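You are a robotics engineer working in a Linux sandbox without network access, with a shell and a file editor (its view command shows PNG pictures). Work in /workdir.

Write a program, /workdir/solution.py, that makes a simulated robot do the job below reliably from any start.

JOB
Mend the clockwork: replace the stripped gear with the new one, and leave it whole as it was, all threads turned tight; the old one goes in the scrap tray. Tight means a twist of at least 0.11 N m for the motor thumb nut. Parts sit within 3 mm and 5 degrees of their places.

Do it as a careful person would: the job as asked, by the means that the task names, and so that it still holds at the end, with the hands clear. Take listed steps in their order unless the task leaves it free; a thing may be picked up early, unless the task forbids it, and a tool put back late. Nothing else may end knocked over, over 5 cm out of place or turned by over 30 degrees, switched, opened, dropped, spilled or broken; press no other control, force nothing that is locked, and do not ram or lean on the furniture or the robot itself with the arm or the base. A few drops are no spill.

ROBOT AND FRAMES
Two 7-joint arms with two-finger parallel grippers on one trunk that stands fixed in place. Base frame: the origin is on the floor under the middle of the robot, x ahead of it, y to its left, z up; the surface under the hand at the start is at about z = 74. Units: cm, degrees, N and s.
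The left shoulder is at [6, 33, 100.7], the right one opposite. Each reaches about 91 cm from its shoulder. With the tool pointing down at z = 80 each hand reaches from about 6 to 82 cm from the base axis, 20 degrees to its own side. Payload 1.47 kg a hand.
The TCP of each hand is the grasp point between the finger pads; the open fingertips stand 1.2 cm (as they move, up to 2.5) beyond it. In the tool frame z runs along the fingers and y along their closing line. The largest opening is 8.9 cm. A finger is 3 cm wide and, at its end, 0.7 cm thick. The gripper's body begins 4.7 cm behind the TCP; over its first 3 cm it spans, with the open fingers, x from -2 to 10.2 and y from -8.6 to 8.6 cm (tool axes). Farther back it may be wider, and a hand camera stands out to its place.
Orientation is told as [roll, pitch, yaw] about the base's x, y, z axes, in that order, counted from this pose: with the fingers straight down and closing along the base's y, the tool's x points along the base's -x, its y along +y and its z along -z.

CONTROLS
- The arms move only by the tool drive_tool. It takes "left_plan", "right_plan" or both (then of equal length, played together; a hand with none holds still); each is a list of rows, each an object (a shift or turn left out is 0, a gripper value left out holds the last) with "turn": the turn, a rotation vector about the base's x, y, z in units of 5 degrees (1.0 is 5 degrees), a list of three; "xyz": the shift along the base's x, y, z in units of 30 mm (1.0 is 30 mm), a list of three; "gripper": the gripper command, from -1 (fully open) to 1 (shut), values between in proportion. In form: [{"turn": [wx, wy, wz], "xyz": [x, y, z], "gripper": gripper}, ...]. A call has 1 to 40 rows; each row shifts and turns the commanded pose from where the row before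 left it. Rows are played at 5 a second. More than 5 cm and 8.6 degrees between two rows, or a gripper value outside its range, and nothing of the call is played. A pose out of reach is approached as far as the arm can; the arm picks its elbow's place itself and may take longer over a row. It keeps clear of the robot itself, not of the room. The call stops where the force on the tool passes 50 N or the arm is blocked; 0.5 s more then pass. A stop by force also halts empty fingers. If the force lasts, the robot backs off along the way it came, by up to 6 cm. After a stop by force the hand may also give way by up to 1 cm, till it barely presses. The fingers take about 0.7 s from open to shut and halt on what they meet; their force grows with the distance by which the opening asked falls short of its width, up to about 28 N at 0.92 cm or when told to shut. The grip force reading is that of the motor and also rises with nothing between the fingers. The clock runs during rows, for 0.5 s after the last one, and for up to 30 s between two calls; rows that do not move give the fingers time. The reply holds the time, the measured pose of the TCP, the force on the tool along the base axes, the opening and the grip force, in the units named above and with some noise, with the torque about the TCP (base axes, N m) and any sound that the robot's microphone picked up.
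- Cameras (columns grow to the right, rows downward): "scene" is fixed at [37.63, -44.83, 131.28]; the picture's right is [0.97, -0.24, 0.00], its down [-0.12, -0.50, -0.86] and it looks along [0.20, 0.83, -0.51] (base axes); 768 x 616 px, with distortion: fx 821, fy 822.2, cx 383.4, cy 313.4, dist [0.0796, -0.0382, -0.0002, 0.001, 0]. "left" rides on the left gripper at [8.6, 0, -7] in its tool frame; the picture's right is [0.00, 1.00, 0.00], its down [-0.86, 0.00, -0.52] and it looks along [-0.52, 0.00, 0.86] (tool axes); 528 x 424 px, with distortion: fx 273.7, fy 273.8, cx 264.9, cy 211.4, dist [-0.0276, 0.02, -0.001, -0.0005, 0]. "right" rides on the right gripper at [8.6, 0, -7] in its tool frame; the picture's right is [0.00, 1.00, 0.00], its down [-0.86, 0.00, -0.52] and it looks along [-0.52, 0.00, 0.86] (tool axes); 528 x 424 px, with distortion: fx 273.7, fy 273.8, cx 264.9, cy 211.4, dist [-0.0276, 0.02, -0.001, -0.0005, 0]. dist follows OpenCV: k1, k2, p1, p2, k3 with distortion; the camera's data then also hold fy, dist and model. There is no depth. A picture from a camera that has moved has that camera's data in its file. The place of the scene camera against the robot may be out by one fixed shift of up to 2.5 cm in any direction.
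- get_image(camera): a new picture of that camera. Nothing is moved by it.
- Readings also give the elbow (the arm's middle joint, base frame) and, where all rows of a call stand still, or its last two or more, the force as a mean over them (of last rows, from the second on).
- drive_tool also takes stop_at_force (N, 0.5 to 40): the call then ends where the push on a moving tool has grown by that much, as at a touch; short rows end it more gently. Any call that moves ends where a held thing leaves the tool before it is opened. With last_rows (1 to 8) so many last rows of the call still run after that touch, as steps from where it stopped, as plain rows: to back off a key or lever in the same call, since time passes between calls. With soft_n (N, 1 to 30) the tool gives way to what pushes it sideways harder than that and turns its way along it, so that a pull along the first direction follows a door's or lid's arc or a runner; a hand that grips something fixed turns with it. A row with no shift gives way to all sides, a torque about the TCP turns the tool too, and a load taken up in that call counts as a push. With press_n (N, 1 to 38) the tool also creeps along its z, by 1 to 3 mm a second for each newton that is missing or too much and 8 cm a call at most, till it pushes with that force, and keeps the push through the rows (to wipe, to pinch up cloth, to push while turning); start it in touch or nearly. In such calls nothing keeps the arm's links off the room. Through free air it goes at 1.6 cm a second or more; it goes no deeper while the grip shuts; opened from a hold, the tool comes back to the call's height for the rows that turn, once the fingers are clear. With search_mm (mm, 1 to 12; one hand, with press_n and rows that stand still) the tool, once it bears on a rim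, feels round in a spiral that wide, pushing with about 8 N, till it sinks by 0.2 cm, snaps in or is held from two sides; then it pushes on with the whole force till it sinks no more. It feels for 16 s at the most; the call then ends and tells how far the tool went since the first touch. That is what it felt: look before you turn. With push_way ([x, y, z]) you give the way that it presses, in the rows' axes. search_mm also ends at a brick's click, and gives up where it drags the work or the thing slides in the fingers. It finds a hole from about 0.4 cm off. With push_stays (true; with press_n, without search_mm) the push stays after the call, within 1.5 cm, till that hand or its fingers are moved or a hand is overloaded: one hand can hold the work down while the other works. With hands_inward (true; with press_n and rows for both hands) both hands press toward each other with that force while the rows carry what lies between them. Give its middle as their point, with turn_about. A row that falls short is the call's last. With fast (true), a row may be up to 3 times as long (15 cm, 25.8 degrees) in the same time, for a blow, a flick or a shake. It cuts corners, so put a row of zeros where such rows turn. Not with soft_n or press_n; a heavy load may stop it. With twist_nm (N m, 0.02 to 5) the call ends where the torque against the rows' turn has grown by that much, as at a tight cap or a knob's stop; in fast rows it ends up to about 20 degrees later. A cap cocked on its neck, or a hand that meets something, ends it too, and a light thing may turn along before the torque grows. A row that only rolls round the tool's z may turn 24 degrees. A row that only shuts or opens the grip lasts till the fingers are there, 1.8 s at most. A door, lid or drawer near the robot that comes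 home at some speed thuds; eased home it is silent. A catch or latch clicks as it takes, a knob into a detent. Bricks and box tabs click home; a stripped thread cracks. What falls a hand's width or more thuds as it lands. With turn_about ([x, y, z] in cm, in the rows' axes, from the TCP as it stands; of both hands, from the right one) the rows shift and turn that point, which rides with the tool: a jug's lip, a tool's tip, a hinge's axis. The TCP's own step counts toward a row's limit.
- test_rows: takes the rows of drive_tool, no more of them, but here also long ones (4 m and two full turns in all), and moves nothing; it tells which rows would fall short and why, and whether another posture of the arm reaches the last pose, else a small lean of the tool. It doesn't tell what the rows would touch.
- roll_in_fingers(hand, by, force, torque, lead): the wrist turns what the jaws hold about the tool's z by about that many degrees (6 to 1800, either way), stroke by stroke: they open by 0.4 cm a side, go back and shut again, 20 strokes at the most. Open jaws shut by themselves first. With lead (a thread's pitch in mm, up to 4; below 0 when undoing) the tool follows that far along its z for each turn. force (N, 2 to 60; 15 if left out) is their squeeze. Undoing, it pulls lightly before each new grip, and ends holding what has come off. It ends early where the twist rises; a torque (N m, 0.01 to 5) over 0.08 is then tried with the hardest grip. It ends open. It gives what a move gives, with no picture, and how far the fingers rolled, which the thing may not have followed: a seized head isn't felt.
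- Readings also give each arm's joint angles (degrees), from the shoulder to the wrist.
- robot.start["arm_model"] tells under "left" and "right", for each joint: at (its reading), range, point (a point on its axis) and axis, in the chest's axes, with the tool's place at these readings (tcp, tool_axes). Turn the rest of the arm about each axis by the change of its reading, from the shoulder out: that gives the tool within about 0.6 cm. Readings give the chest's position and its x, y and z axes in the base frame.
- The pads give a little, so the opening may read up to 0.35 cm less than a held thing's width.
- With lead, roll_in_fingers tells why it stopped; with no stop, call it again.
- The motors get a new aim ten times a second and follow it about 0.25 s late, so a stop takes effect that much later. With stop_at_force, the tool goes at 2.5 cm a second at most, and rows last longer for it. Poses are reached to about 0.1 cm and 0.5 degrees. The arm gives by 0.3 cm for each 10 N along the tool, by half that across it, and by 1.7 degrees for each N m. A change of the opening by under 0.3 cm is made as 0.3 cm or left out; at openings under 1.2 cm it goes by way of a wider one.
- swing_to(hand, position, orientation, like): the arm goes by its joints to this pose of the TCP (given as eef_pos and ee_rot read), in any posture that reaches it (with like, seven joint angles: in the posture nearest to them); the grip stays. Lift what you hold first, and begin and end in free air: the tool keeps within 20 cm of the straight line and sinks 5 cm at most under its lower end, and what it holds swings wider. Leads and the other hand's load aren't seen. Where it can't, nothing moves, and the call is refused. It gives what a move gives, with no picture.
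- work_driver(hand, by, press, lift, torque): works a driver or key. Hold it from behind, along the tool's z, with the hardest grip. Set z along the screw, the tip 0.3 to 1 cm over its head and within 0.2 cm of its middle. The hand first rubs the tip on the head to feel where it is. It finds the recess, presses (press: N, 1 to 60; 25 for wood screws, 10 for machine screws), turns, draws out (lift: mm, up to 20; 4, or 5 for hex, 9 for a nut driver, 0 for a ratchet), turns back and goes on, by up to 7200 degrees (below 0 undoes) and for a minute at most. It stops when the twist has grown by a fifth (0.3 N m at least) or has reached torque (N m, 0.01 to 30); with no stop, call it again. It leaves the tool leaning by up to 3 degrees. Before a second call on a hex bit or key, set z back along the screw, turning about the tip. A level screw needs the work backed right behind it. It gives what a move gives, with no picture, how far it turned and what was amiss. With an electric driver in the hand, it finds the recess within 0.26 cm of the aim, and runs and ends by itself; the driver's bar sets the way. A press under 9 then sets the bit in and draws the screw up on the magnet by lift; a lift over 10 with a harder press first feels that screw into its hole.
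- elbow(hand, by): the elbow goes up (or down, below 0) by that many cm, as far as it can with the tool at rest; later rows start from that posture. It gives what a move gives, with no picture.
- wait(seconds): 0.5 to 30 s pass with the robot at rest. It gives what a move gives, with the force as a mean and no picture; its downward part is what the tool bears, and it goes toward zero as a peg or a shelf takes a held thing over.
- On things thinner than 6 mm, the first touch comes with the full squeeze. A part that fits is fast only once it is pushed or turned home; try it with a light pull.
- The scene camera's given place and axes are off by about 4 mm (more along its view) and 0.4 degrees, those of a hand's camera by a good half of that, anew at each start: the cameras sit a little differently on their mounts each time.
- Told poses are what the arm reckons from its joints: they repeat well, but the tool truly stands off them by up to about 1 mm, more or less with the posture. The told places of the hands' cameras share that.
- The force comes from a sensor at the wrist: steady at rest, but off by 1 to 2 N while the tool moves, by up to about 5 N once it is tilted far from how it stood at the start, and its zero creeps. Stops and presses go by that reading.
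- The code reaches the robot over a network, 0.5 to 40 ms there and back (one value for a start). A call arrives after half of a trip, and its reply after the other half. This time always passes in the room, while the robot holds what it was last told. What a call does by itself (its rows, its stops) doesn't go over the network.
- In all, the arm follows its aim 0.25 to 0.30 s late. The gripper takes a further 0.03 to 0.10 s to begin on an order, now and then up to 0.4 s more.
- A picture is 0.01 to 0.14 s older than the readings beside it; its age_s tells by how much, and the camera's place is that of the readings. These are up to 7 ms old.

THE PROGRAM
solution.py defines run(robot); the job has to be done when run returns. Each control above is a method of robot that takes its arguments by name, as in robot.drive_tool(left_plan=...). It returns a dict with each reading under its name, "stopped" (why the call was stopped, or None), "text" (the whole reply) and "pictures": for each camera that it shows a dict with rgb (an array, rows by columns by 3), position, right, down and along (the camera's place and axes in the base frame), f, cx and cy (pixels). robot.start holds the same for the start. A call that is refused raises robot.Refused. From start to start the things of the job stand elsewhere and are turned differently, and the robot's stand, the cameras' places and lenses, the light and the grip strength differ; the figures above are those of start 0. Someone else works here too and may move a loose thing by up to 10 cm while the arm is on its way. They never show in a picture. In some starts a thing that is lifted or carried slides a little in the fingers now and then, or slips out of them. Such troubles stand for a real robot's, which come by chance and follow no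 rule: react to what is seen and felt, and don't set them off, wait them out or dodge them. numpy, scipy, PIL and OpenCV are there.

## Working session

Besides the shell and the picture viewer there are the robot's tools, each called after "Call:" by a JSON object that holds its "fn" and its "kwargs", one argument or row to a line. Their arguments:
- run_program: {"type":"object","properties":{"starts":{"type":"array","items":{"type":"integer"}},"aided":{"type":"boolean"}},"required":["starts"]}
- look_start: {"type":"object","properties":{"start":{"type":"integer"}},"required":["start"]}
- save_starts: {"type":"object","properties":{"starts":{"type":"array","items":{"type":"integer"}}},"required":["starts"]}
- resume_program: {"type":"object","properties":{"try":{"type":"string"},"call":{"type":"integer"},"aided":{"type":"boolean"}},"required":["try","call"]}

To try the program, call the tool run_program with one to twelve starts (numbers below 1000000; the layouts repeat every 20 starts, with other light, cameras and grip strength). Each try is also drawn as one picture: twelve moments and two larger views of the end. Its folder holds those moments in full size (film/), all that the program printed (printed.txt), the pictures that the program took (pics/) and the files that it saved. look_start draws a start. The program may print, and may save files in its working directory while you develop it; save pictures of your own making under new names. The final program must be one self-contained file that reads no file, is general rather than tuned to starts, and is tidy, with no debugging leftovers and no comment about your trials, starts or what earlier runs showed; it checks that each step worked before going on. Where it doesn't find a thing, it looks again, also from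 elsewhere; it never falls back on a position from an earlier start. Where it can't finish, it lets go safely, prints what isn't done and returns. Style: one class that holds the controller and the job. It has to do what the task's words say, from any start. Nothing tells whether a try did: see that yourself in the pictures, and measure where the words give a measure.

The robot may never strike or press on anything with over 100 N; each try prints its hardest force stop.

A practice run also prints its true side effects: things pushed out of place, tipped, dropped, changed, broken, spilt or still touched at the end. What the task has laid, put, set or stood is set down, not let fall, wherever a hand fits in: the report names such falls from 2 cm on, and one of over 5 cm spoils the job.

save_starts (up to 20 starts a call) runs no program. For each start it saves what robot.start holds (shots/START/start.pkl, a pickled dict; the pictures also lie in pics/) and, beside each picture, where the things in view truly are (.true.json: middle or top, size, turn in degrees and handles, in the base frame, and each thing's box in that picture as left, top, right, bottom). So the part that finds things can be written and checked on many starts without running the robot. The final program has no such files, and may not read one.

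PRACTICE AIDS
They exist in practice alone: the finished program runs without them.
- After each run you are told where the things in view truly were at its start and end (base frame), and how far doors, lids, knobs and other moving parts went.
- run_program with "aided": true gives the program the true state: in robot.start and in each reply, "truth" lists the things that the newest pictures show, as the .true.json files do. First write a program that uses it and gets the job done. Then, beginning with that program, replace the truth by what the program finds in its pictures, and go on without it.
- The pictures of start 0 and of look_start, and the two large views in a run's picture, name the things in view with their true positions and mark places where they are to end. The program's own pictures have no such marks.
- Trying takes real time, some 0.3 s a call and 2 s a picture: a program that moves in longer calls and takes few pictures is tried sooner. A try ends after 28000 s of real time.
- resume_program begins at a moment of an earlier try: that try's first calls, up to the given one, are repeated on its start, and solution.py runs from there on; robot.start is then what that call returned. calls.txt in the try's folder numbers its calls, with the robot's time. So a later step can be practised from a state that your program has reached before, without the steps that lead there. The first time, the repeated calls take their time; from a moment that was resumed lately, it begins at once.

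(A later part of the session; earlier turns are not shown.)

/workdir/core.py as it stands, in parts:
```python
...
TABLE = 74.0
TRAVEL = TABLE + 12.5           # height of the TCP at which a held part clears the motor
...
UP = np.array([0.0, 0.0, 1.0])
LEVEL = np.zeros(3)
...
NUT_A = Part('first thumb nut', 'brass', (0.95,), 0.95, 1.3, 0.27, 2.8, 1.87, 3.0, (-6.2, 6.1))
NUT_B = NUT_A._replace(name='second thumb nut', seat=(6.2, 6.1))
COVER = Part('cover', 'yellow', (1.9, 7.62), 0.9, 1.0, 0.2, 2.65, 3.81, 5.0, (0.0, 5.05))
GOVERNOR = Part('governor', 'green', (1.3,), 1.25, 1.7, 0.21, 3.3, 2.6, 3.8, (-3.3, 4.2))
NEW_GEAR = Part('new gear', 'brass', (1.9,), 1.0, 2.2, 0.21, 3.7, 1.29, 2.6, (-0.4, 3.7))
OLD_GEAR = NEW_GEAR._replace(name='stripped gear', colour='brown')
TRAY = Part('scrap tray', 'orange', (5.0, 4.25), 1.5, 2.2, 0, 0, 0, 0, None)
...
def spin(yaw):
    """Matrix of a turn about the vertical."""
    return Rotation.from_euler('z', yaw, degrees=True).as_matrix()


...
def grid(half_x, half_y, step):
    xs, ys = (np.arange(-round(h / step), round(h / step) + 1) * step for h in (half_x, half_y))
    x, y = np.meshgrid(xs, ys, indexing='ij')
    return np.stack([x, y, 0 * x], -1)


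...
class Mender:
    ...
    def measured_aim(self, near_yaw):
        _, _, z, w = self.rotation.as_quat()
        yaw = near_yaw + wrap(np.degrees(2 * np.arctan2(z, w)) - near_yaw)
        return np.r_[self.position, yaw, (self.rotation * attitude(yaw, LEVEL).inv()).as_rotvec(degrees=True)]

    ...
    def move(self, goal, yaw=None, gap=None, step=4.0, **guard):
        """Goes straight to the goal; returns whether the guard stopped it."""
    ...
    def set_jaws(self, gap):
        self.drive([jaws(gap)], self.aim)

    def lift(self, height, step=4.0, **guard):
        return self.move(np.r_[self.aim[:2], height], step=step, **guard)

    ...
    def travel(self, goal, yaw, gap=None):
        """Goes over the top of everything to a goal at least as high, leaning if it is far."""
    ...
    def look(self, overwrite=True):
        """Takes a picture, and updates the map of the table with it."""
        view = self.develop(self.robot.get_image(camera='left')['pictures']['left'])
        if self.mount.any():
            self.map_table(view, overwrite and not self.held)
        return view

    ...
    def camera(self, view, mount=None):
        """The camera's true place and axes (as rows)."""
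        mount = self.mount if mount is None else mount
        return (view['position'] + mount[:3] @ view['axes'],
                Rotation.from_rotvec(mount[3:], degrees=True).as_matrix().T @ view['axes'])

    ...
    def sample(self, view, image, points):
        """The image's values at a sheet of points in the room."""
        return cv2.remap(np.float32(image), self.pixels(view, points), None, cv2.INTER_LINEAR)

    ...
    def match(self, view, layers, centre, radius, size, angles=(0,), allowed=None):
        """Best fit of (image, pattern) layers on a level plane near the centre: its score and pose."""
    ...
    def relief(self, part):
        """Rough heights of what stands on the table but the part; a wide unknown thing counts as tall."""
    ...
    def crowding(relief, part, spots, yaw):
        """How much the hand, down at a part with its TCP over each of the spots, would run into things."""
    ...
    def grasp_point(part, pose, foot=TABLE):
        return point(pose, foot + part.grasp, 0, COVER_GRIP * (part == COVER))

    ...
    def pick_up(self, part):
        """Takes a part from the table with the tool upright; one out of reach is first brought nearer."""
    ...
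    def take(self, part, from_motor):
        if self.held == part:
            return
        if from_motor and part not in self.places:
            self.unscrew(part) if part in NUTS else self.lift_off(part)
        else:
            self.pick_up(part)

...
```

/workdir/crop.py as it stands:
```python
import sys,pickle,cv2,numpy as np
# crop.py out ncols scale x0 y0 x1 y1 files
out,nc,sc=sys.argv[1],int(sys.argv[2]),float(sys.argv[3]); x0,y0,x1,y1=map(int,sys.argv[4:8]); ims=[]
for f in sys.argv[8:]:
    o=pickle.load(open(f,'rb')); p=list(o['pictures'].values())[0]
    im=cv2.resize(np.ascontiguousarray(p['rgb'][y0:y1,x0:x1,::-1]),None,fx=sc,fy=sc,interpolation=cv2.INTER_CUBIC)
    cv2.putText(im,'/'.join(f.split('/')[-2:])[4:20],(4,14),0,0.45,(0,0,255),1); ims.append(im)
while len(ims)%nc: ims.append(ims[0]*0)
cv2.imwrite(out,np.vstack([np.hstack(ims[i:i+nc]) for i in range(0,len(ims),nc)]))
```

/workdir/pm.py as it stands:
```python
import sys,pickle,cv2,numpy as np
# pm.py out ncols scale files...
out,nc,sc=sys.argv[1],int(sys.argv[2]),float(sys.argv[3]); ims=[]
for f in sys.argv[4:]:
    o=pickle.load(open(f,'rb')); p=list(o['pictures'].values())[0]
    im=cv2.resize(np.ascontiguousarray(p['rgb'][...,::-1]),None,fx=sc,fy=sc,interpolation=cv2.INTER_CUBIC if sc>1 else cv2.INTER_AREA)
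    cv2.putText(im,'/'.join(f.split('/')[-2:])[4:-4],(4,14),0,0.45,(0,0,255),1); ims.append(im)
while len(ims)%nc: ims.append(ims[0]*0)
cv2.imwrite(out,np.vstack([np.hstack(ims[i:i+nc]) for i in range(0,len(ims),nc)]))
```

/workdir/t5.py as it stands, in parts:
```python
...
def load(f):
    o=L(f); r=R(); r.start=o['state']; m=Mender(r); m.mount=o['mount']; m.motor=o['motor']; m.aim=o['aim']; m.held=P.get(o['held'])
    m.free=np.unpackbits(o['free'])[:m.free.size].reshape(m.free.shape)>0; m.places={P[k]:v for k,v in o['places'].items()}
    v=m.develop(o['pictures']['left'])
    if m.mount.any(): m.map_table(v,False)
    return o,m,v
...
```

View /workdir/v/a.png

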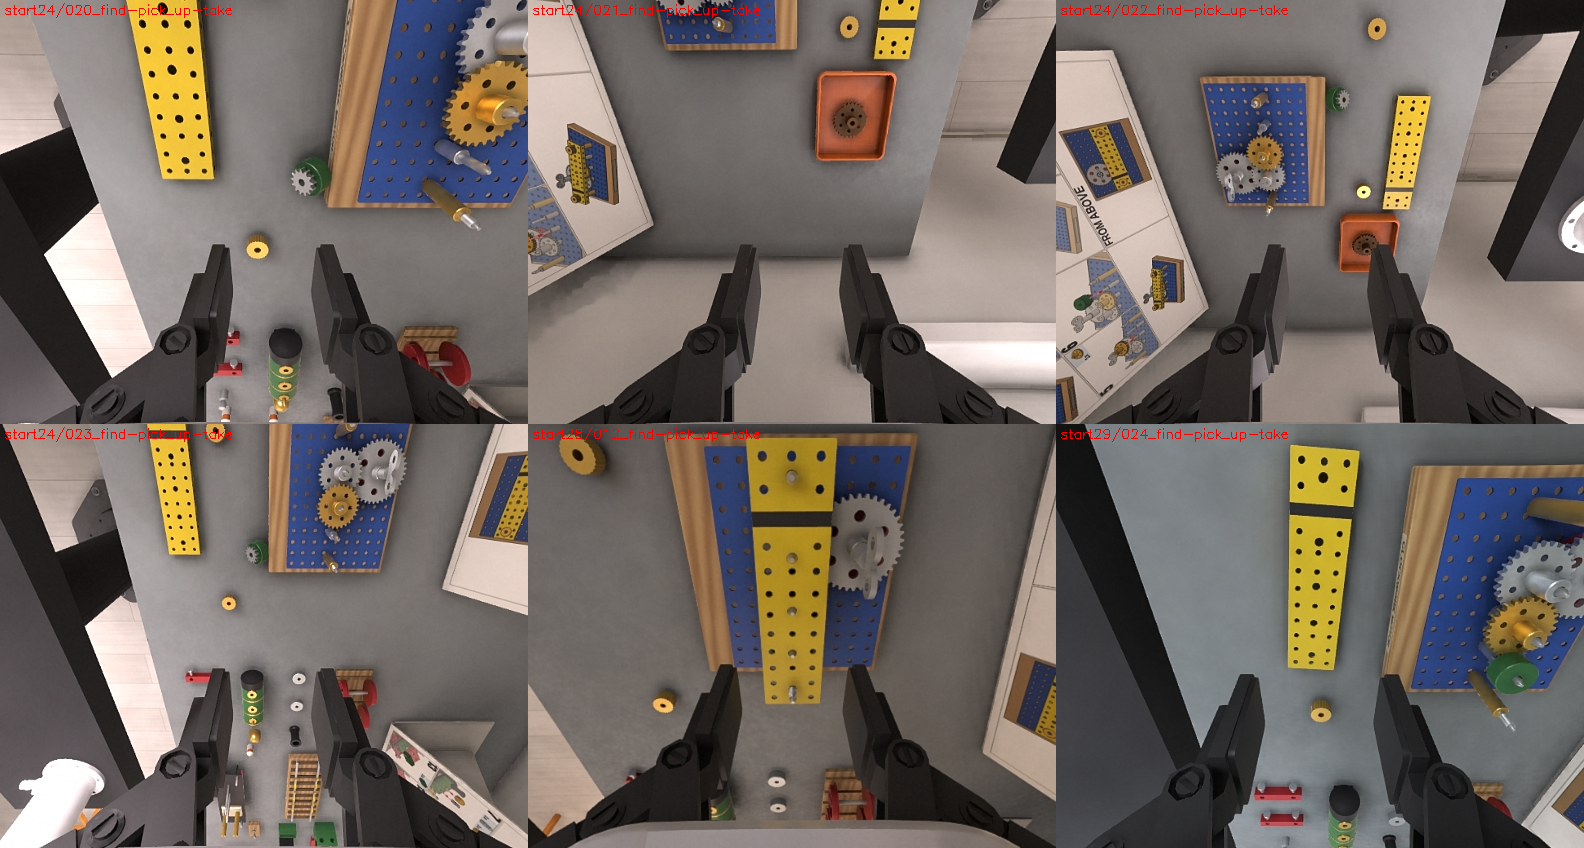

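```bash
cd /workdir && python3 - <<'E'
import pickle,glob
o=pickle.load(open('runs/012_start24/020_find-pick_up-take.pkl','rb'))
for t in o['truth']:
    if any(k in t['name'] for k in ('gear','nut','governor','barrel','winder','base')): print({k:v for k,v in t.items() if k!='box'})
print([k for k in o.keys()])
from t5 import *
f=sorted(glob.glob('runs/012_start22/*.pkl'))[-1]; print(f)
o,m,v=load(f)
print({k.name:p for k,p in m.places.items()})
r=m.relief(NUT_B); pose=m.places[NUT_B]
print([(y,round(m.crowding(r,NUT_B,m.grasp_point(NUT_B,pose)[None],y)[0],1)) for y in range(-360,-30,15)])
im=np.hstack([m.free*255,np.clip(r*25,0,255)]).astype(np.uint8); cv2.imwrite('v/a.png',cv2.resize(im[::-1],None,fx=3.5,fy=3.5,interpolation=0))
E
python3 pm.py v/b.png 3 1 runs/012_start22/00{1,7,8}*.pkl
```

```text
{'name': 'red spring barrel', 'centre': [59.2, 24.2, 77.5], 'size': [5.3, 5.3, 3.0], 'yaw': -90.0, 'tilt': 0, 'foot_top_z': [76.0, 79.0]}
{'name': 'steel double gear', 'centre': [55.4, 24.2, 78.5], 'size': [3.9, 3.9, 2.7], 'yaw': -90.0, 'tilt': 0, 'foot_top_z': [77.2, 79.9]}
{'name': 'new gear', 'centre': [55.4, 21.2, 78.8], 'size': [3.9, 3.9, 2.2], 'yaw': 116.0, 'tilt': 0, 'foot_top_z': [77.7, 79.9]}
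{'name': 'green governor', 'centre': [46.8, 15.8, 75.5], 'size': [2.6, 2.6, 1.7], 'yaw': -66.0, 'tilt': 134, 'foot_top_z': [73.7, 77.4]}
{'name': 'motor winder', 'centre': [59.2, 24.2, 80.5], 'size': [3.4, 1.0, 3.1], 'yaw': -90.0, 'tilt': 0, 'foot_top_z': [79.0, 82.1]}
{'name': 'motor thumb nut', 'centre': [43.0, 27.9, 74.6], 'size': [1.9, 1.9, 1.3], 'yaw': 109.0, 'tilt': 0, 'foot_top_z': [74.0, 75.3]}
{'name': 'motor thumb nut', 'centre': [43.0, 9.0, 74.6], 'size': [1.9, 1.9, 1.3], 'yaw': 128.0, 'tilt': 0, 'foot_top_z': [74.0, 75.3]}
{'name': 'stripped gear', 'centre': [42.0, 37.3, 75.5], 'size': [3.9, 3.9, 2.2], 'yaw': -95.0, 'tilt': 0, 'foot_top_z': [74.4, 76.6]}
{'name': 'motor base', 'centre': [55.4, 21.6, 77.7], 'size': [16.4, 14.0, 7.4], 'yaw': -90.0, 'tilt': 0, 'foot_top_z': [74.0, 81.4]}
['stopped', 'text', 'taken', 'truth', 'pictures', 'state', 'mount', 'motor', 'held', 'aim', 'free', 'places']
runs/012_start22/029_offer-screw_on-refit.pkl
{'scrap tray': array([ 31.9 ,  32.24, -90.  ]), 'second thumb nut': array([  33.05,   22.99, -179.88])}
[(-360, np.float64(0.1)), (-345, np.float64(2.1)), (-330, np.float64(5.5)), (-315, np.float64(4.1)), (-300, np.float64(6.4)), (-285, np.float64(6.6)), (-270, np.float64(6.8)), (-255, np.float64(5.4)), (-240, np.float64(3.2)), (-225, np.float64(2.7)), (-210, np.float64(3.5)), (-195, np.float64(4.3)), (-180, np.float64(2.4)), (-165, np.float64(3.6)), (-150, np.float64(6.2)), (-135, np.float64(4.1)), (-120, np.float64(6.4)), (-105, np.float64(6.6)), (-90, np.float64(6.8)), (-75, np.float64(5.4)), (-60, np.float64(3.2)), (-45, np.float64(2.0))]
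```

View /workdir/v/a.png

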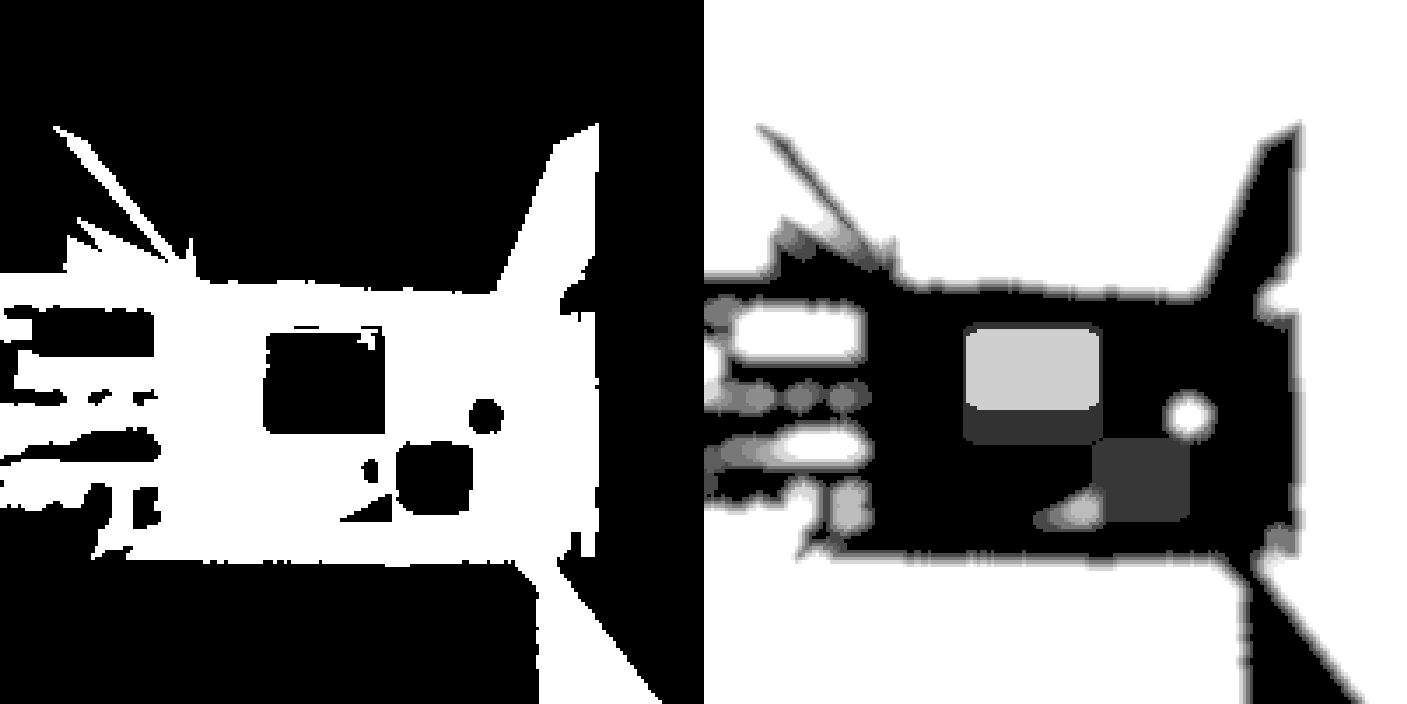

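View /workdir/runs/012_start22/film.png

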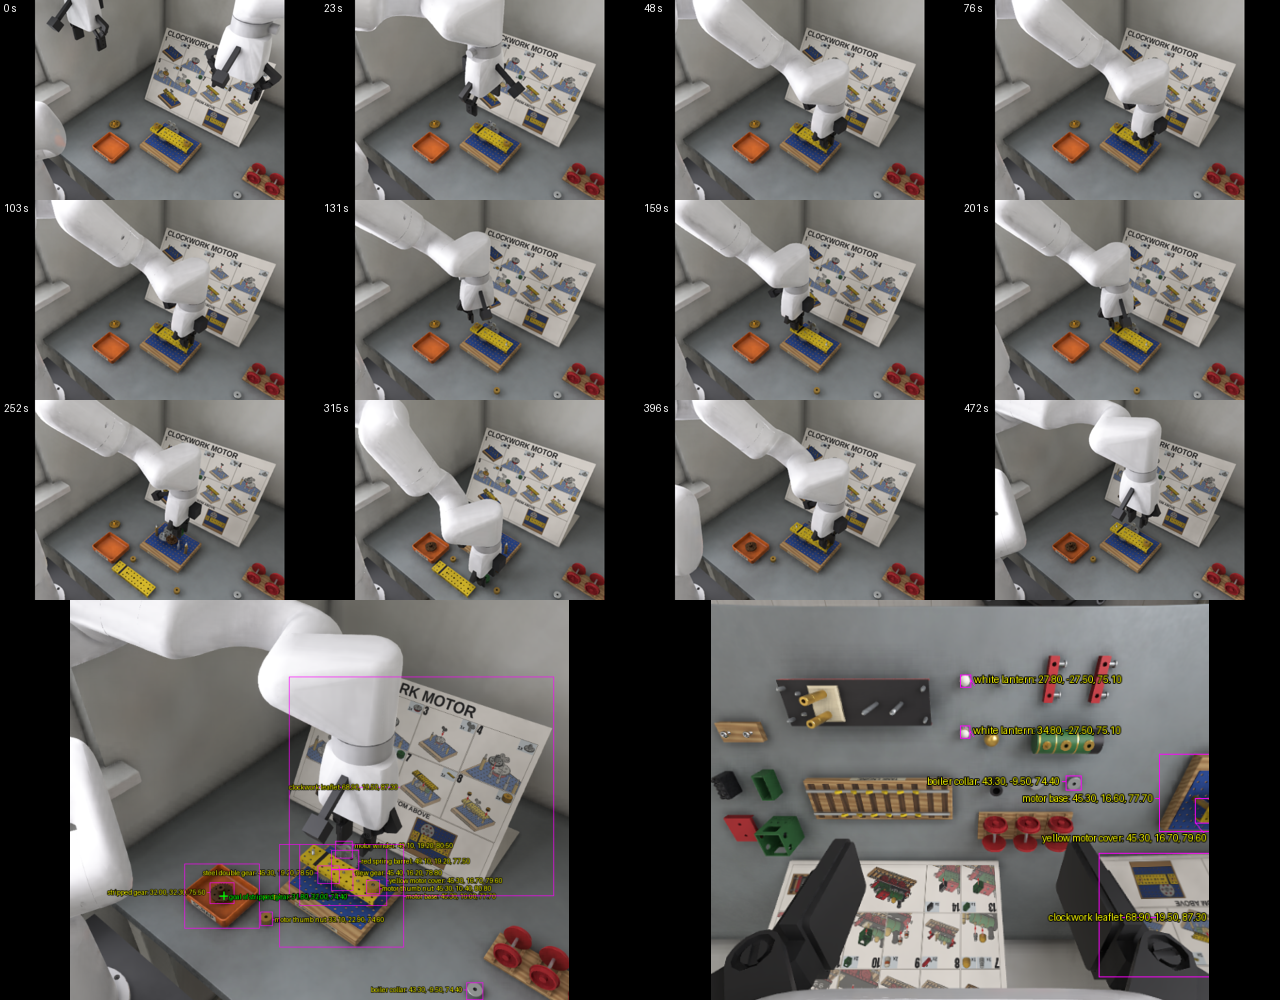

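```bash
cd /workdir && python3 - <<'E'
import re,glob
for d in sorted(glob.glob('runs/012*')):
    rows=[]
    for l in open(d+'/log.txt'):
        m=re.match(r'#(\d+) (\S+) \S+ \[(.*?)\] \[(.*?)\].* el (\S+) j7 (\S+)',l)
        if m: rows.append((int(m[1]),m[2],int(m[5]),int(m[6]),m[3]))
    r=max(rows[2:],key=lambda r:r[2]); print(d[-7:],r, 'j7',min(r[3] for r in rows[2:]),max(r[3] for r in rows[2:]),'swings',sum('swing' in r[1] for r in rows))
E
grep -E '^#(2[3-6][0-9]) ' runs/012_start22/log.txt | awk '{print $1,$2,$(NF-2),$NF}' | cut -c1-60 | head -36 | paste - - ; python3 -c "
import pickle;s=pickle.load(open('shots/0/start.pkl','rb'));print([(j['range']) for j in s['arm_model']['left']['joints']] if 'joints' in s['arm_model']['left'] else s['arm_model']['left'])"; cat kin.py | head -50
```

```text
start20 (78, 'roll/regrip/unscrew', 35, -94, '65.31, 17.9, 83.06') j7 -96 126 swings 1
start21 (109, 'move/lay_down/remove', 34, 108, '42.93, 22.98, 86.51') j7 -106 135 swings 1
start22 (291, 'move/travel/find', 48, -109, '42.01, 12.25, 86.88') j7 -112 153 swings 3
start24 (202, 'move/travel/find', 50, -104, '37.37, 31.52, 101.92') j7 -132 144 swings 5
start25 (236, 'roll/run_down/screw_on', 40, -74, '55.36, 5.36, 83.32') j7 -126 155 swings 2
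start26 (285, 'roll/run_down/screw_on', 43, -78, '55.16, 17.87, 83.31') j7 -104 149 swings 2
start27 (151, 'move/travel/find', 38, -112, '37.18, 21.67, 101.9') j7 -116 162 swings 5
start28 (193, 'move/travel/find', 36, -72, '58.02, 28.88, 102.04') j7 -122 162 swings 2
start29 (15, 'move/travel/survey', 36, -80, '38.25, 28.6, 102.06') j7 -110 149 swings 2
start31 (163, 'move/travel/find', 44, -108, '37.36, 26.71, 101.92') j7 -123 144 swings 3
start32 (15, 'move/travel/survey', 35, -80, '38.35, 28.69, 102.02') j7 -108 152 swings 2
start33 (15, 'move/travel/survey', 37, -84, '38.32, 33.68, 102.02') j7 -108 144 swings 2
#230 move/pick_up/take 28 126	#231 move/grasp/pick_up 30 147
#232 move/lower/grasp 30 153	#233 set_jaws/close_on/grasp 30 153
#234 move/lift/pick_up 31 149	#235 move/lift/travel 27 124
#236 move/travel/approach 32 127	#237 PIC PIC approach/offer/screw_on
#238 move/offer/screw_on 33 130	#239 PIC PIC offer/screw_on/refit
#240 move/offer/screw_on 33 130	#241 move/lower/offer the got
#242 roll/run_down/screw_on 45 -68	#243 roll/regrip/run_down 33 121
#244 set_jaws/close_on/regrip 33 121	#245 roll/run_down/screw_on 46 -69
#246 roll/regrip/run_down 33 121	#247 set_jaws/close_on/regrip 33 121
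#248 roll/run_down/screw_on 46 -69	#249 roll/regrip/run_down 33 121
#250 set_jaws/close_on/regrip 33 121	#251 roll/run_down/screw_on 45 -69
#252 roll/regrip/run_down 33 121	#253 set_jaws/close_on/regrip 33 121
#254 roll/run_down/screw_on 46 -68	#255 roll/regrip/run_down 33 121
#256 set_jaws/close_on/regrip 33 121	#257 roll/run_down/screw_on 46 -68
#258 roll/regrip/run_down 33 121	#259 set_jaws/close_on/regrip 33 121
#260 roll/run_down/screw_on 46 -68	#261 roll/regrip/run_down 33 121
#262 set_jaws/close_on/regrip 33 121	#263 roll/run_down/screw_on 45 -69
#264 roll/regrip/run_down 33 122	#265 set_jaws/close_on/regrip 33 122
{'at': [-43.52, -35.74, 27.08, 128.34, 15.48, 84.53, 157.44], 'range': [[-175.0, 175.0], [-116.0, 118.0], [-175.0, 175.0], [-3.0, 181.0], [-175.0, 175.0], [-95.0, 178.0], [-175.0, 175.0]], 'point': [[6.0, 33.0, 0.0], [6.0, 33.0, 0.0], [-6.41, 21.22, 23.78], [-2.01, 22.1, 26.51], [30.94, 33.5, 30.67], [30.94, 33.5, 30.67], [37.96, 36.41, 20.97]], 'axis': [[0.0, 0.0, -1.0], [-0.6886, 0.7252, 0.0], [0.4236, 0.4022, -0.8117], [-0.3451, 0.9001, 0.2659], [-0.9197, -0.3808, 0.0957], [-0.3826, 0.9239, 0.0003], [0.0003, -0.0001, 1.0]], 'slides': [False, False, False, False, False, False, False], 'tcp': [37.95, 36.41, 5.99], 'tool_axes': [[-1.0, 0.0012, 0.0003], [0.0012, 1.0, 0.0001], [-0.0003, 0.0001, -1.0]]}
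import numpy as np
from scipy.spatial.transform import Rotation as Rot
class Kin:
    def __init__(s,start,h):
        m=start['arm_model'][h]; c=np.array(start['chest position'])
        s.q0=np.array(m['at']); s.P=np.array(m['point'])+c; s.A=np.array(m['axis']); s.tcp=np.array(m['tcp'])+c; s.R=np.array(m['tool_axes']).T; s.rng=np.array(m['range'])
    def fk(s,q):
        R=np.eye(3); t=np.zeros(3); P=[];A=[]
        for i in range(7):
            p=R@s.P[i]+t; a=R@s.A[i]; P.append(p); A.append(a)
            Q=Rot.from_rotvec(a/np.linalg.norm(a)*np.radians(q[i]-s.q0[i])).as_matrix()
            R=Q@R; t=Q@(t-p)+p
        return R@s.tcp+t,R@s.R,np.array(P),np.array(A)
```

```bash
cd /workdir && cat > mk.py <<'E'
import sys,pickle,base64,zlib,numpy as np
# mk.py exp.py state.pkl : solution = core + tail + restore + exp
src=open('core.py').read()+open('dev/tail.py').read()
if len(sys.argv)>2:
    o=pickle.load(open(sys.argv[2],'rb'))
    d=dict(mount=list(map(float,o['mount'])),motor=list(map(float,o['motor'])),places={k:list(map(float,v)) for k,v in o['places'].items()},free=base64.b64encode(zlib.compress(o['free'].tobytes())).decode())
    src+='''
import base64 as _b, zlib as _z
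_S=%r
_P={p.name:p for p in (NUT_A,NUT_B,COVER,GOVERNOR,NEW_GEAR,OLD_GEAR,TRAY)}
def restore(m):
    m.mount=np.array(_S['mount']); m.motor=np.array(_S['motor']); m.places={_P[k]:np.array(v) for k,v in _S['places'].items()}
    m.free=np.unpackbits(np.frombuffer(_z.decompress(_b.b64decode(_S['free'])),np.uint8))[:m.free.size].reshape(m.free.shape)>0
    m.aim=m.measured_aim(-180)
'''%d
if len(sys.argv)>1: src+=open(sys.argv[1]).read()
open('solution.py','w').write(src)
E
grep -n 'PIC' runs/012_start20/log.txt | sed -n 9,18p; grep -A6 'PIC 14' runs/012_start20/log.txt | cut -c1-120; grep -B3 'PIC 15' runs/012_start20/log.txt | cut -c1-120; python3 -c "
import pickle,glob
o=pickle.load(open(glob.glob('runs/012_start20/015*')[0],'rb'));print(o['places'],o['motor'],o['mount'])"; sed -n 160,166p runs/012_start20/calls.txt
```

```text
25:#21 PIC 9 approach/unscrew/take
76:#70 PIC 10 approach/unscrew/take
125:#117 PIC 11 approach/lift_off/take
143:#133 PIC 12 approach/lift_off/take
161:#149 PIC 13 approach/lift_off/take
171:#158 PIC 14 find/scrap/remove
181:#166 PIC 15 find/pick_up/take
190:#174 PIC 16 approach/offer/fit
192:#176 PIC 17 offer/fit/refit
201:#182 PIC 18 fit/refit/MAIN
#158 PIC 14 find/scrap/remove
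   > spot scrap tray 0.81 [ 51.9   27.23 -90.  ]
#159 move/set_down/scrap 272.9 [51.9, 27.18, 80.45] [0.2, 0.0, -89.9] F [0.1, 0.0, -0.1] T 0.0 g 1.29 27.7 el 30 j7 94  
#160 move/lower/set_down 276.3 [51.94, 27.13, 78.15] [0.2, 0.0, -90.0] F [0.2, -0.3, 0.5] T 0.01 g 1.29 27.6 el 30 j7 93
#161 move/lower/set_down 277.3 [51.94, 27.23, 78.18] [0.2, 0.0, -89.9] F [0.0, 0.0, 0.5] T 0.0 g 1.29 27.9 el 30 j7 93 s
   > set down 0.08
#162 set_jaws/let_go/scrap 278.3 [51.95, 27.22, 78.18] [0.2, 0.0, -90.0] F [0.2, 0.1, 0.4] T 0.0 g 2.61 0.0 el 30 j7 93 
#163 move/lift/let_go 279.4 [51.89, 27.26, 80.2] [0.2, 0.0, -89.9] F [0.2, 0.0, 0.3] T 0.0 g 2.61 0.0 el 30 j7 94  
#164 move/lift/let_go 280.6 [51.89, 27.2, 86.47] [0.1, 0.1, -90.0] F [0.1, -0.5, -0.1] T 0.0 g 2.61 0.0 el 31 j7 96  
#165 move/travel/find 281.9 [60.75, 34.84, 86.44] [0.0, 0.0, -89.9] F [0.3, -0.2, 0.1] T 0.01 g 2.61 0.0 el 31 j7 84  
#166 PIC 15 find/pick_up/take
{'scrap tray': array([ 51.90172437,  27.2277546 , -90.        ]), 'new gear': array([60.70172437, 34.8277546 ,  0.        ]), 'first thumb nut': array([  53.02983991,   -0.93470893, -179.87817661]), 'second thumb nut': array([ 53.05997653,  17.99404296, 179.91571811]), 'cover': array([48.02462029, 13.19289224, -0.22191612]), 'governor': array([48.03001493,  1.99475419, -0.17995367])} [65.33676431 11.58761969  0.11460924] [-0.21713115  0.0129209   0.08843374  0.14023497  0.06334098  0.22074813]
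160 276.3 s drive_tool
161 277.3 s drive_tool
162 278.3 s drive_tool
163 279.4 s drive_tool
164 280.6 s drive_tool
165 281.9 s drive_tool
166 281.9 s get_image
```

```bash
cd /workdir && cat > dev/e1.py <<'E'
def tr(m,name,near):
    ts=[t for t in m.robot.r.get_image(camera='left')['truth'] if name in t['name'] and 'centre' in t]
    return min(ts,key=lambda t:np.linalg.norm(np.array(t['centre'][:2])-near[:2])) if ts else None
def MAIN(m):
    restore(m); m.aim=m.measured_aim(-90)
    m.places[NEW_GEAR]=np.array([60.7,35.4,0])
    for part,yaw in ((NEW_GEAR,-90),(GOVERNOR,-270),(NUT_A,-270)):
        p=m.places[part]
        m.travel(np.r_[p[:2],TRAVEL],yaw,8.9)
        cam=spin(yaw)@[-1,0,0]
        m.lean=30*np.cross(UP,cam)
        m.move(np.r_[p[:2],TRAVEL]); m.move(np.r_[p[:2],TABLE+3.0],step=1,stop_at_force=5); m.look(False)
        m.lift(TRAVEL); m.lean=LEVEL; m.move(m.aim[:3])
    m.travel(np.array([47,-5,105.]),-193,2.0)
    m.lean=31*np.array([-0.97,0.24,0])
    for yaw,gap in ((-193,2.0),(-103,2.0),(-103,4.9)):
        m.move(np.array([47,-5,100.]),yaw,gap); m.set_jaws(gap); m.robot.get_image(camera='scene')
    m.lean=LEVEL; m.move(np.array([50,5,100.]),-90)
    for part,name in ((GOVERNOR,'governor'),(NUT_A,'thumb nut'),(NEW_GEAR,'new gear'),(NUT_B,'thumb nut')):
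        for h in (3,5,7,9):
            m.pick_up(part); here=m.position
            m.lift(TABLE+part.grasp+h); m.held=None; m.set_jaws(part.opening); m.robot.wait(seconds=2); m.lift(TRAVEL)
            t=tr(m,name,here); print(part.name,h,here.round(1),t and (t['centre'],t['tilt']))
            if t is None: break
            m.places[part]=np.r_[t['centre'][:2],0]
            if t['tilt']>5:
                for yaw in (-90,-180,-270):
                    m.travel(np.r_[t['centre'][:2],TRAVEL],yaw,8.9); m.look(False)
                break
E
python3 mk.py dev/e1.py runs/012_start20/015*.pkl
```

```text
(no output)
```

Call:
{"fn": "resume_program", "kwargs": {
  "try": "012_start20",
  "call": 164,
  "aided": true
}}

```text
start 20: the program ran to its end; ended at 284 s after 2 calls; force stops 0; side effects: none; picture: runs/013_start20/film.png
truly, at the start (base frame, cm): red spring barrel middle [69.1, 14.2, 77.5], turned -90.0 degrees; steel double gear middle [65.3, 14.2, 78.5], turned -90.0 degrees; new gear middle [60.7, 35.4, 75.1], turned -82.0 degrees; green governor middle [65.3, 8.3, 79.0], turned -90.0 degrees; yellow motor cover middle [65.3, 11.6, 79.6], turned -90.0 degrees; motor winder middle [69.1, 14.2, 80.5], turned -90.0 degrees; motor thumb nut middle [65.3, 17.8, 80.8], turned -90.0 degrees; motor thumb nut middle [65.3, 5.4, 80.8], turned -90.0 degrees; stripped gear middle [65.3, 11.2, 78.8], turned -90.0 degrees; scrap tray top [51.8, 27.0, 74.4], turned -90.0 degrees; red buffer beam middle [47.8, -14.0, 74.5], turned -90.0 degrees; green boiler middle [55.8, -17.7, 76.3], turned -90.0 degrees; red buffer beam middle [47.8, -20.5, 74.5], turned -90.0 degrees; boiler collar middle [63.3, -14.5, 74.4], turned -90.0 degrees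; steel whistle middle [47.8, -27.5, 75.2], turned -90.0 degrees; boiler collar middle [63.3, -20.7, 74.4], turned -90.0 degrees
truly, at the end (base frame, cm): red spring barrel middle [69.1, 14.2, 77.5], turned -90.0 degrees; steel double gear middle [65.3, 14.2, 78.5], turned -90.0 degrees; new gear middle [60.7, 35.4, 75.1], turned -82.0 degrees; green governor middle [48.0, 2.0, 74.9], turned -90.0 degrees; yellow motor cover middle [48.0, 13.2, 74.5], turned -90.0 degrees; motor winder middle [69.1, 14.2, 80.5], turned -90.0 degrees; motor thumb nut middle [53.1, 18.0, 74.6], turned 122.0 degrees; motor thumb nut middle [53.0, -1.0, 74.6], turned 132.0 degrees; stripped gear middle [52.0, 27.2, 75.5], turned -90.0 degrees; scrap tray top [51.8, 27.0, 74.4], turned -90.0 degrees; scrap tray middle [51.8, 27.0, 75.1], turned -90.0 degrees; motor base middle [65.3, 11.6, 77.7], turned -90.0 degrees; clockwork leaflet middle [86.2, 19.4, 87.3], turned -92.0 degrees; steel whistle middle [47.8, -27.5, 75.2], turned -90.0 degrees; white lantern middle [47.8, -32.5, 75.1], turned -90.0 degrees; red buffer beam middle [47.8, -20.5, 74.5], turned -90.0 degrees
9, in run
    try: MAIN(m)
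         ~~~~^^^
  File "solution.py", line 961, in MAIN
    m.move(np.r_[p[:2],TRAVEL]); m.move(np.r_[p[:2],TABLE+3.0],step=1,stop_at_force=5); m.look(False)
    ~~~~~~^^^^^^^^^^^^^^^^^^^^^
  File "solution.py", line 196, in move
    if self.drive(rows + [STILL], leg[-1].copy(), **guard):
       ~~~~~~~~~~^^^^^^^^^^^^^^^^^^^^^^^^^^^^^^^^^^^^^^^^^
  File "solution.py", line 181, in drive
    raise self.Setback(f'the arm was {stopped}')
<run_path>.Mender.Setback: the arm was stopped in row 5 (left hand): the arm was blocked; the commanded pose is now the measured one
```

```bash
cd /workdir && cut -c1-250 runs/013_start20/log.txt | head -5; grep -n "wall" /workdir/*.py | head
```

```text
#1 move/travel/MAIN 282.1 [60.71, 35.46, 86.48] [-0.2, 0.0, -90.0] F [0.2, -0.3, 0.4] T 0.01 g 8.88 0.0 el 31 j7 83  
#2 move/MAIN/_run_code 283.6 [60.66, 35.23, 86.56] [-0.2, -24.2, -90.4] F [0.5, 0.0, 0.3] T -0.03 g 8.88 0.1 el 35 j7 61 stopped in row 5 (left hand): the arm was blocked; the commanded pose is now the measured one 
Traceback (most recent call last):
  File "solution.py", line 939, in run
    try: MAIN(m)
```

View /workdir/runs/013_start20/film.png

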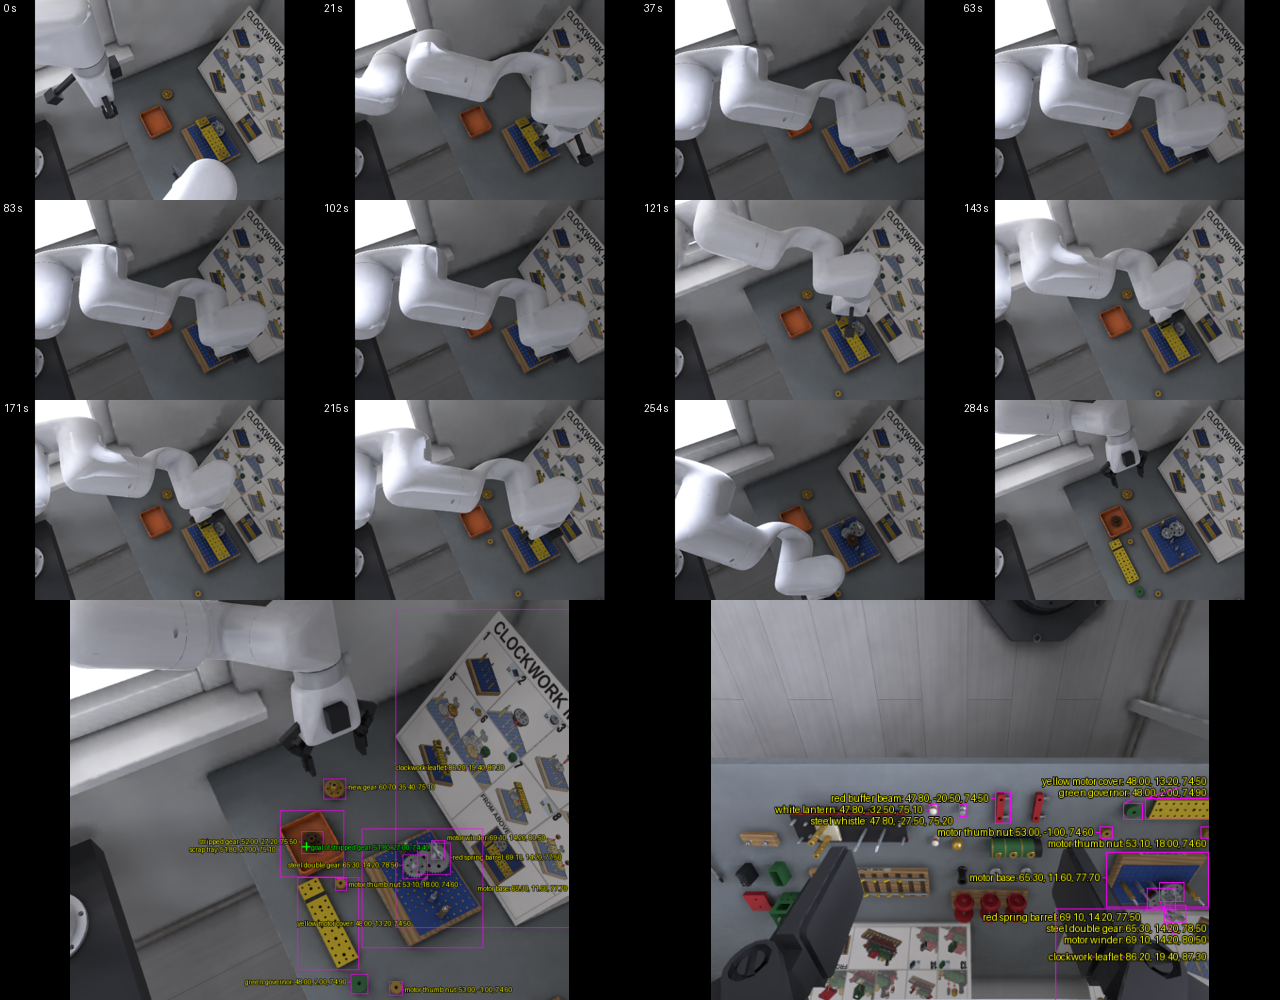

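```bash
cd /workdir && sed -i 's/((NEW_GEAR,-90),/((NEW_GEAR,-270),/' dev/e1.py && python3 mk.py dev/e1.py runs/012_start20/015*.pkl
```

```text
(no output)
```

Call:
{"fn": "resume_program", "kwargs": {
  "try": "012_start20",
  "call": 164,
  "aided": true
}}

```text
start 20: the program ran to its end; ended at 438 s after 119 calls; force stops 0; side effects: none; picture: runs/014_start20/film.png
truly, at the start (base frame, cm): red spring barrel middle [69.1, 14.2, 77.5], turned -90.0 degrees; steel double gear middle [65.3, 14.2, 78.5], turned -90.0 degrees; new gear middle [60.7, 35.4, 75.1], turned -82.0 degrees; green governor middle [65.3, 8.3, 79.0], turned -90.0 degrees; yellow motor cover middle [65.3, 11.6, 79.6], turned -90.0 degrees; motor winder middle [69.1, 14.2, 80.5], turned -90.0 degrees; motor thumb nut middle [65.3, 17.8, 80.8], turned -90.0 degrees; motor thumb nut middle [65.3, 5.4, 80.8], turned -90.0 degrees; stripped gear middle [65.3, 11.2, 78.8], turned -90.0 degrees; scrap tray top [51.8, 27.0, 74.4], turned -90.0 degrees; red buffer beam middle [47.8, -14.0, 74.5], turned -90.0 degrees; green boiler middle [55.8, -17.7, 76.3], turned -90.0 degrees; red buffer beam middle [47.8, -20.5, 74.5], turned -90.0 degrees; boiler collar middle [63.3, -14.5, 74.4], turned -90.0 degrees; steel whistle middle [47.8, -27.5, 75.2], turned -90.0 degrees; boiler collar middle [63.3, -20.7, 74.4], turned -90.0 degrees
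truly, at the end (base frame, cm): 
governor 3 [48.   2.  78.8] ([44.8, 2.1, 74.9], 180)
first thumb nut 3 [53.1 -0.9 78.3] ([53.0, -1.0, 74.6], 0)
first thumb nut 5 [53.1 -1.  78.3] ([53.0, -1.0, 74.6], 0)
first thumb nut 7 [53.  -1.  78.4] ([53.0, -1.0, 74.6], 0)
first thumb nut 9 [53.  -0.9 78.3] None
new gear 3 [60.7 35.4 79.2] None
second thumb nut 3 [53.1 18.  78.3] None
```

```bash
cd /workdir && ls runs/014_start20/*.pkl | head -8; python3 crop.py v/a.png 3 3 175 130 355 330 runs/014_start20/00[123]*.pkl;  python3 pm.py v/b.png 3 0.7 runs/014_start20/00[456]*.pkl
```

```text
runs/014_start20/001_MAIN-_run_code-_run_module_as_main.pkl
runs/014_start20/002_MAIN-_run_code-_run_module_as_main.pkl
runs/014_start20/003_MAIN-_run_code-_run_module_as_main.pkl
runs/014_start20/004_MAIN-_run_code-_run_module_as_main.pkl
runs/014_start20/005_MAIN-_run_code-_run_module_as_main.pkl
runs/014_start20/006_MAIN-_run_code-_run_module_as_main.pkl
runs/014_start20/007_find-pick_up-MAIN.pkl
runs/014_start20/008_MAIN-_run_code-_run_module_as_main.pkl
```

View /workdir/v/a.png

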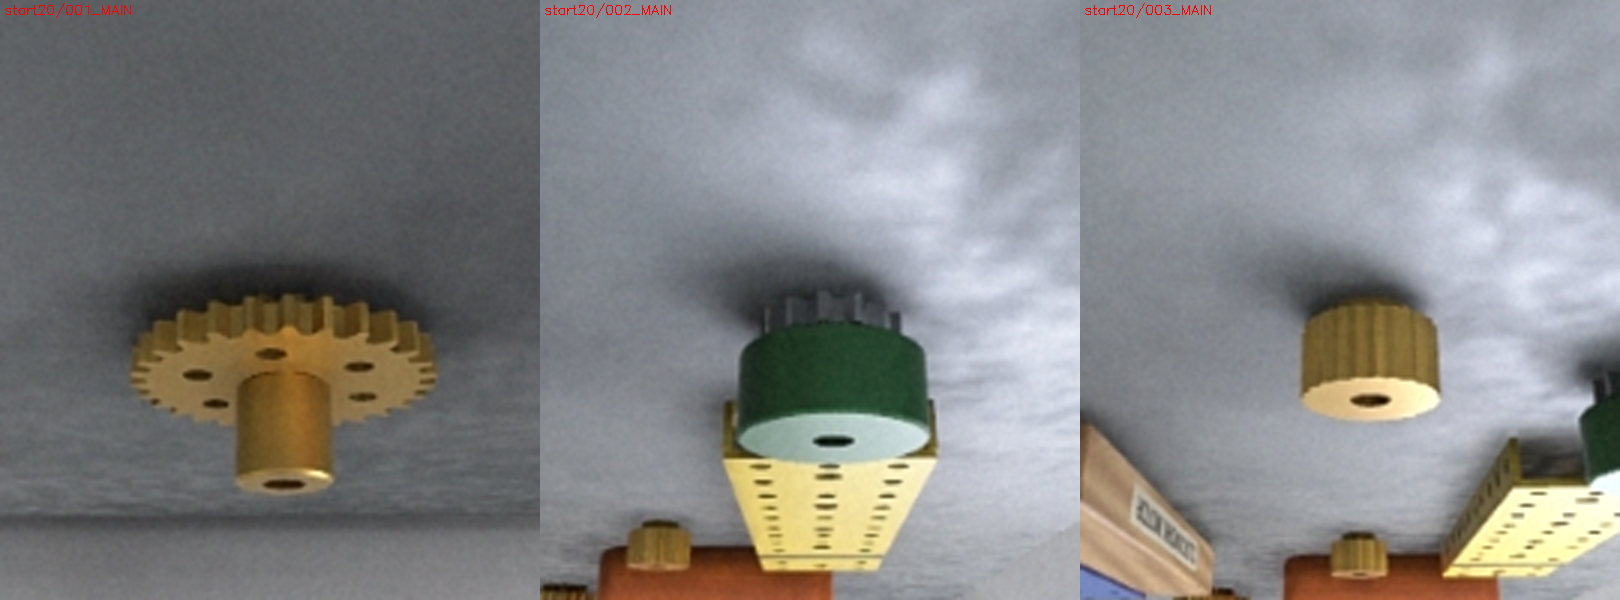

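View /workdir/v/b.png

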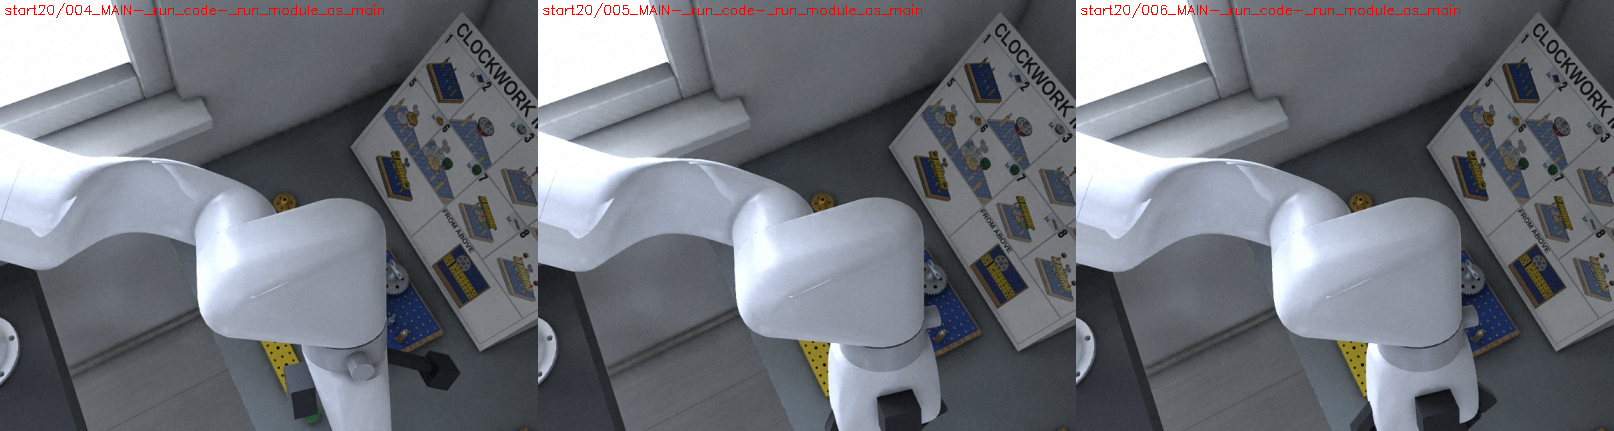

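```bash
cd /workdir && cat > t6.py <<'E'
from t5 import *
ims=[]
for f,c in zip(sorted(glob.glob('runs/014_start20/00[123]*.pkl')),((60.7,35.4),(48.0,2.0),(53.05,-0.95))):
    o,m,v=load(f); print(m.camera(v)[0].round(2))
    # vertical plane through the axis, facing the camera
    g=grid(2.4,1.5,0.01); P=np.stack([c[0]+g[...,0],c[1]+0*g[...,0],75.1-g[...,1]],-1).transpose(1,0,2)
    im=np.clip(m.sample(v,v['rgb'],P)*1.4,0,255).astype(np.uint8)[...,::-1].copy()
    for z in np.arange(0,2.5,0.5): y=int((76.6-74-z)*100); cv2.line(im,(0,y),(480,y),(0,0,255),1)
    for x in np.arange(-2,2.1,0.5): cv2.line(im,(int(240+100*x),0),(int(240+100*x),8),(0,0,255),1)
    ims.append(im)
cv2.imwrite('v/a.png',np.hstack(ims))
E
python3 t6.py; ls runs/014_start20/*.pkl | tail -n +7 | cut -c18-45 | paste - - - -; python3 pm.py v/b.png 3 0.8 $(ls runs/014_start20/*.pkl | tail -5) runs/014_start20/009*.pkl
```

```text
[60.88 24.55 78.7 ]
[48.32 -8.8  78.72]
[ 53.28 -11.75  78.78]
007_find-pick_up-MAIN.pkl	008_MAIN-_run_code-_run_modu	009_MAIN-_run_code-_run_modu	010_MAIN-_run_code-_run_modu
011_find-pick_up-MAIN.pkl	012_find-pick_up-MAIN.pkl	013_find-pick_up-MAIN.pkl	014_find-pick_up-MAIN.pkl
015_find-pick_up-MAIN.pkl	016_find-pick_up-MAIN.pkl		
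```

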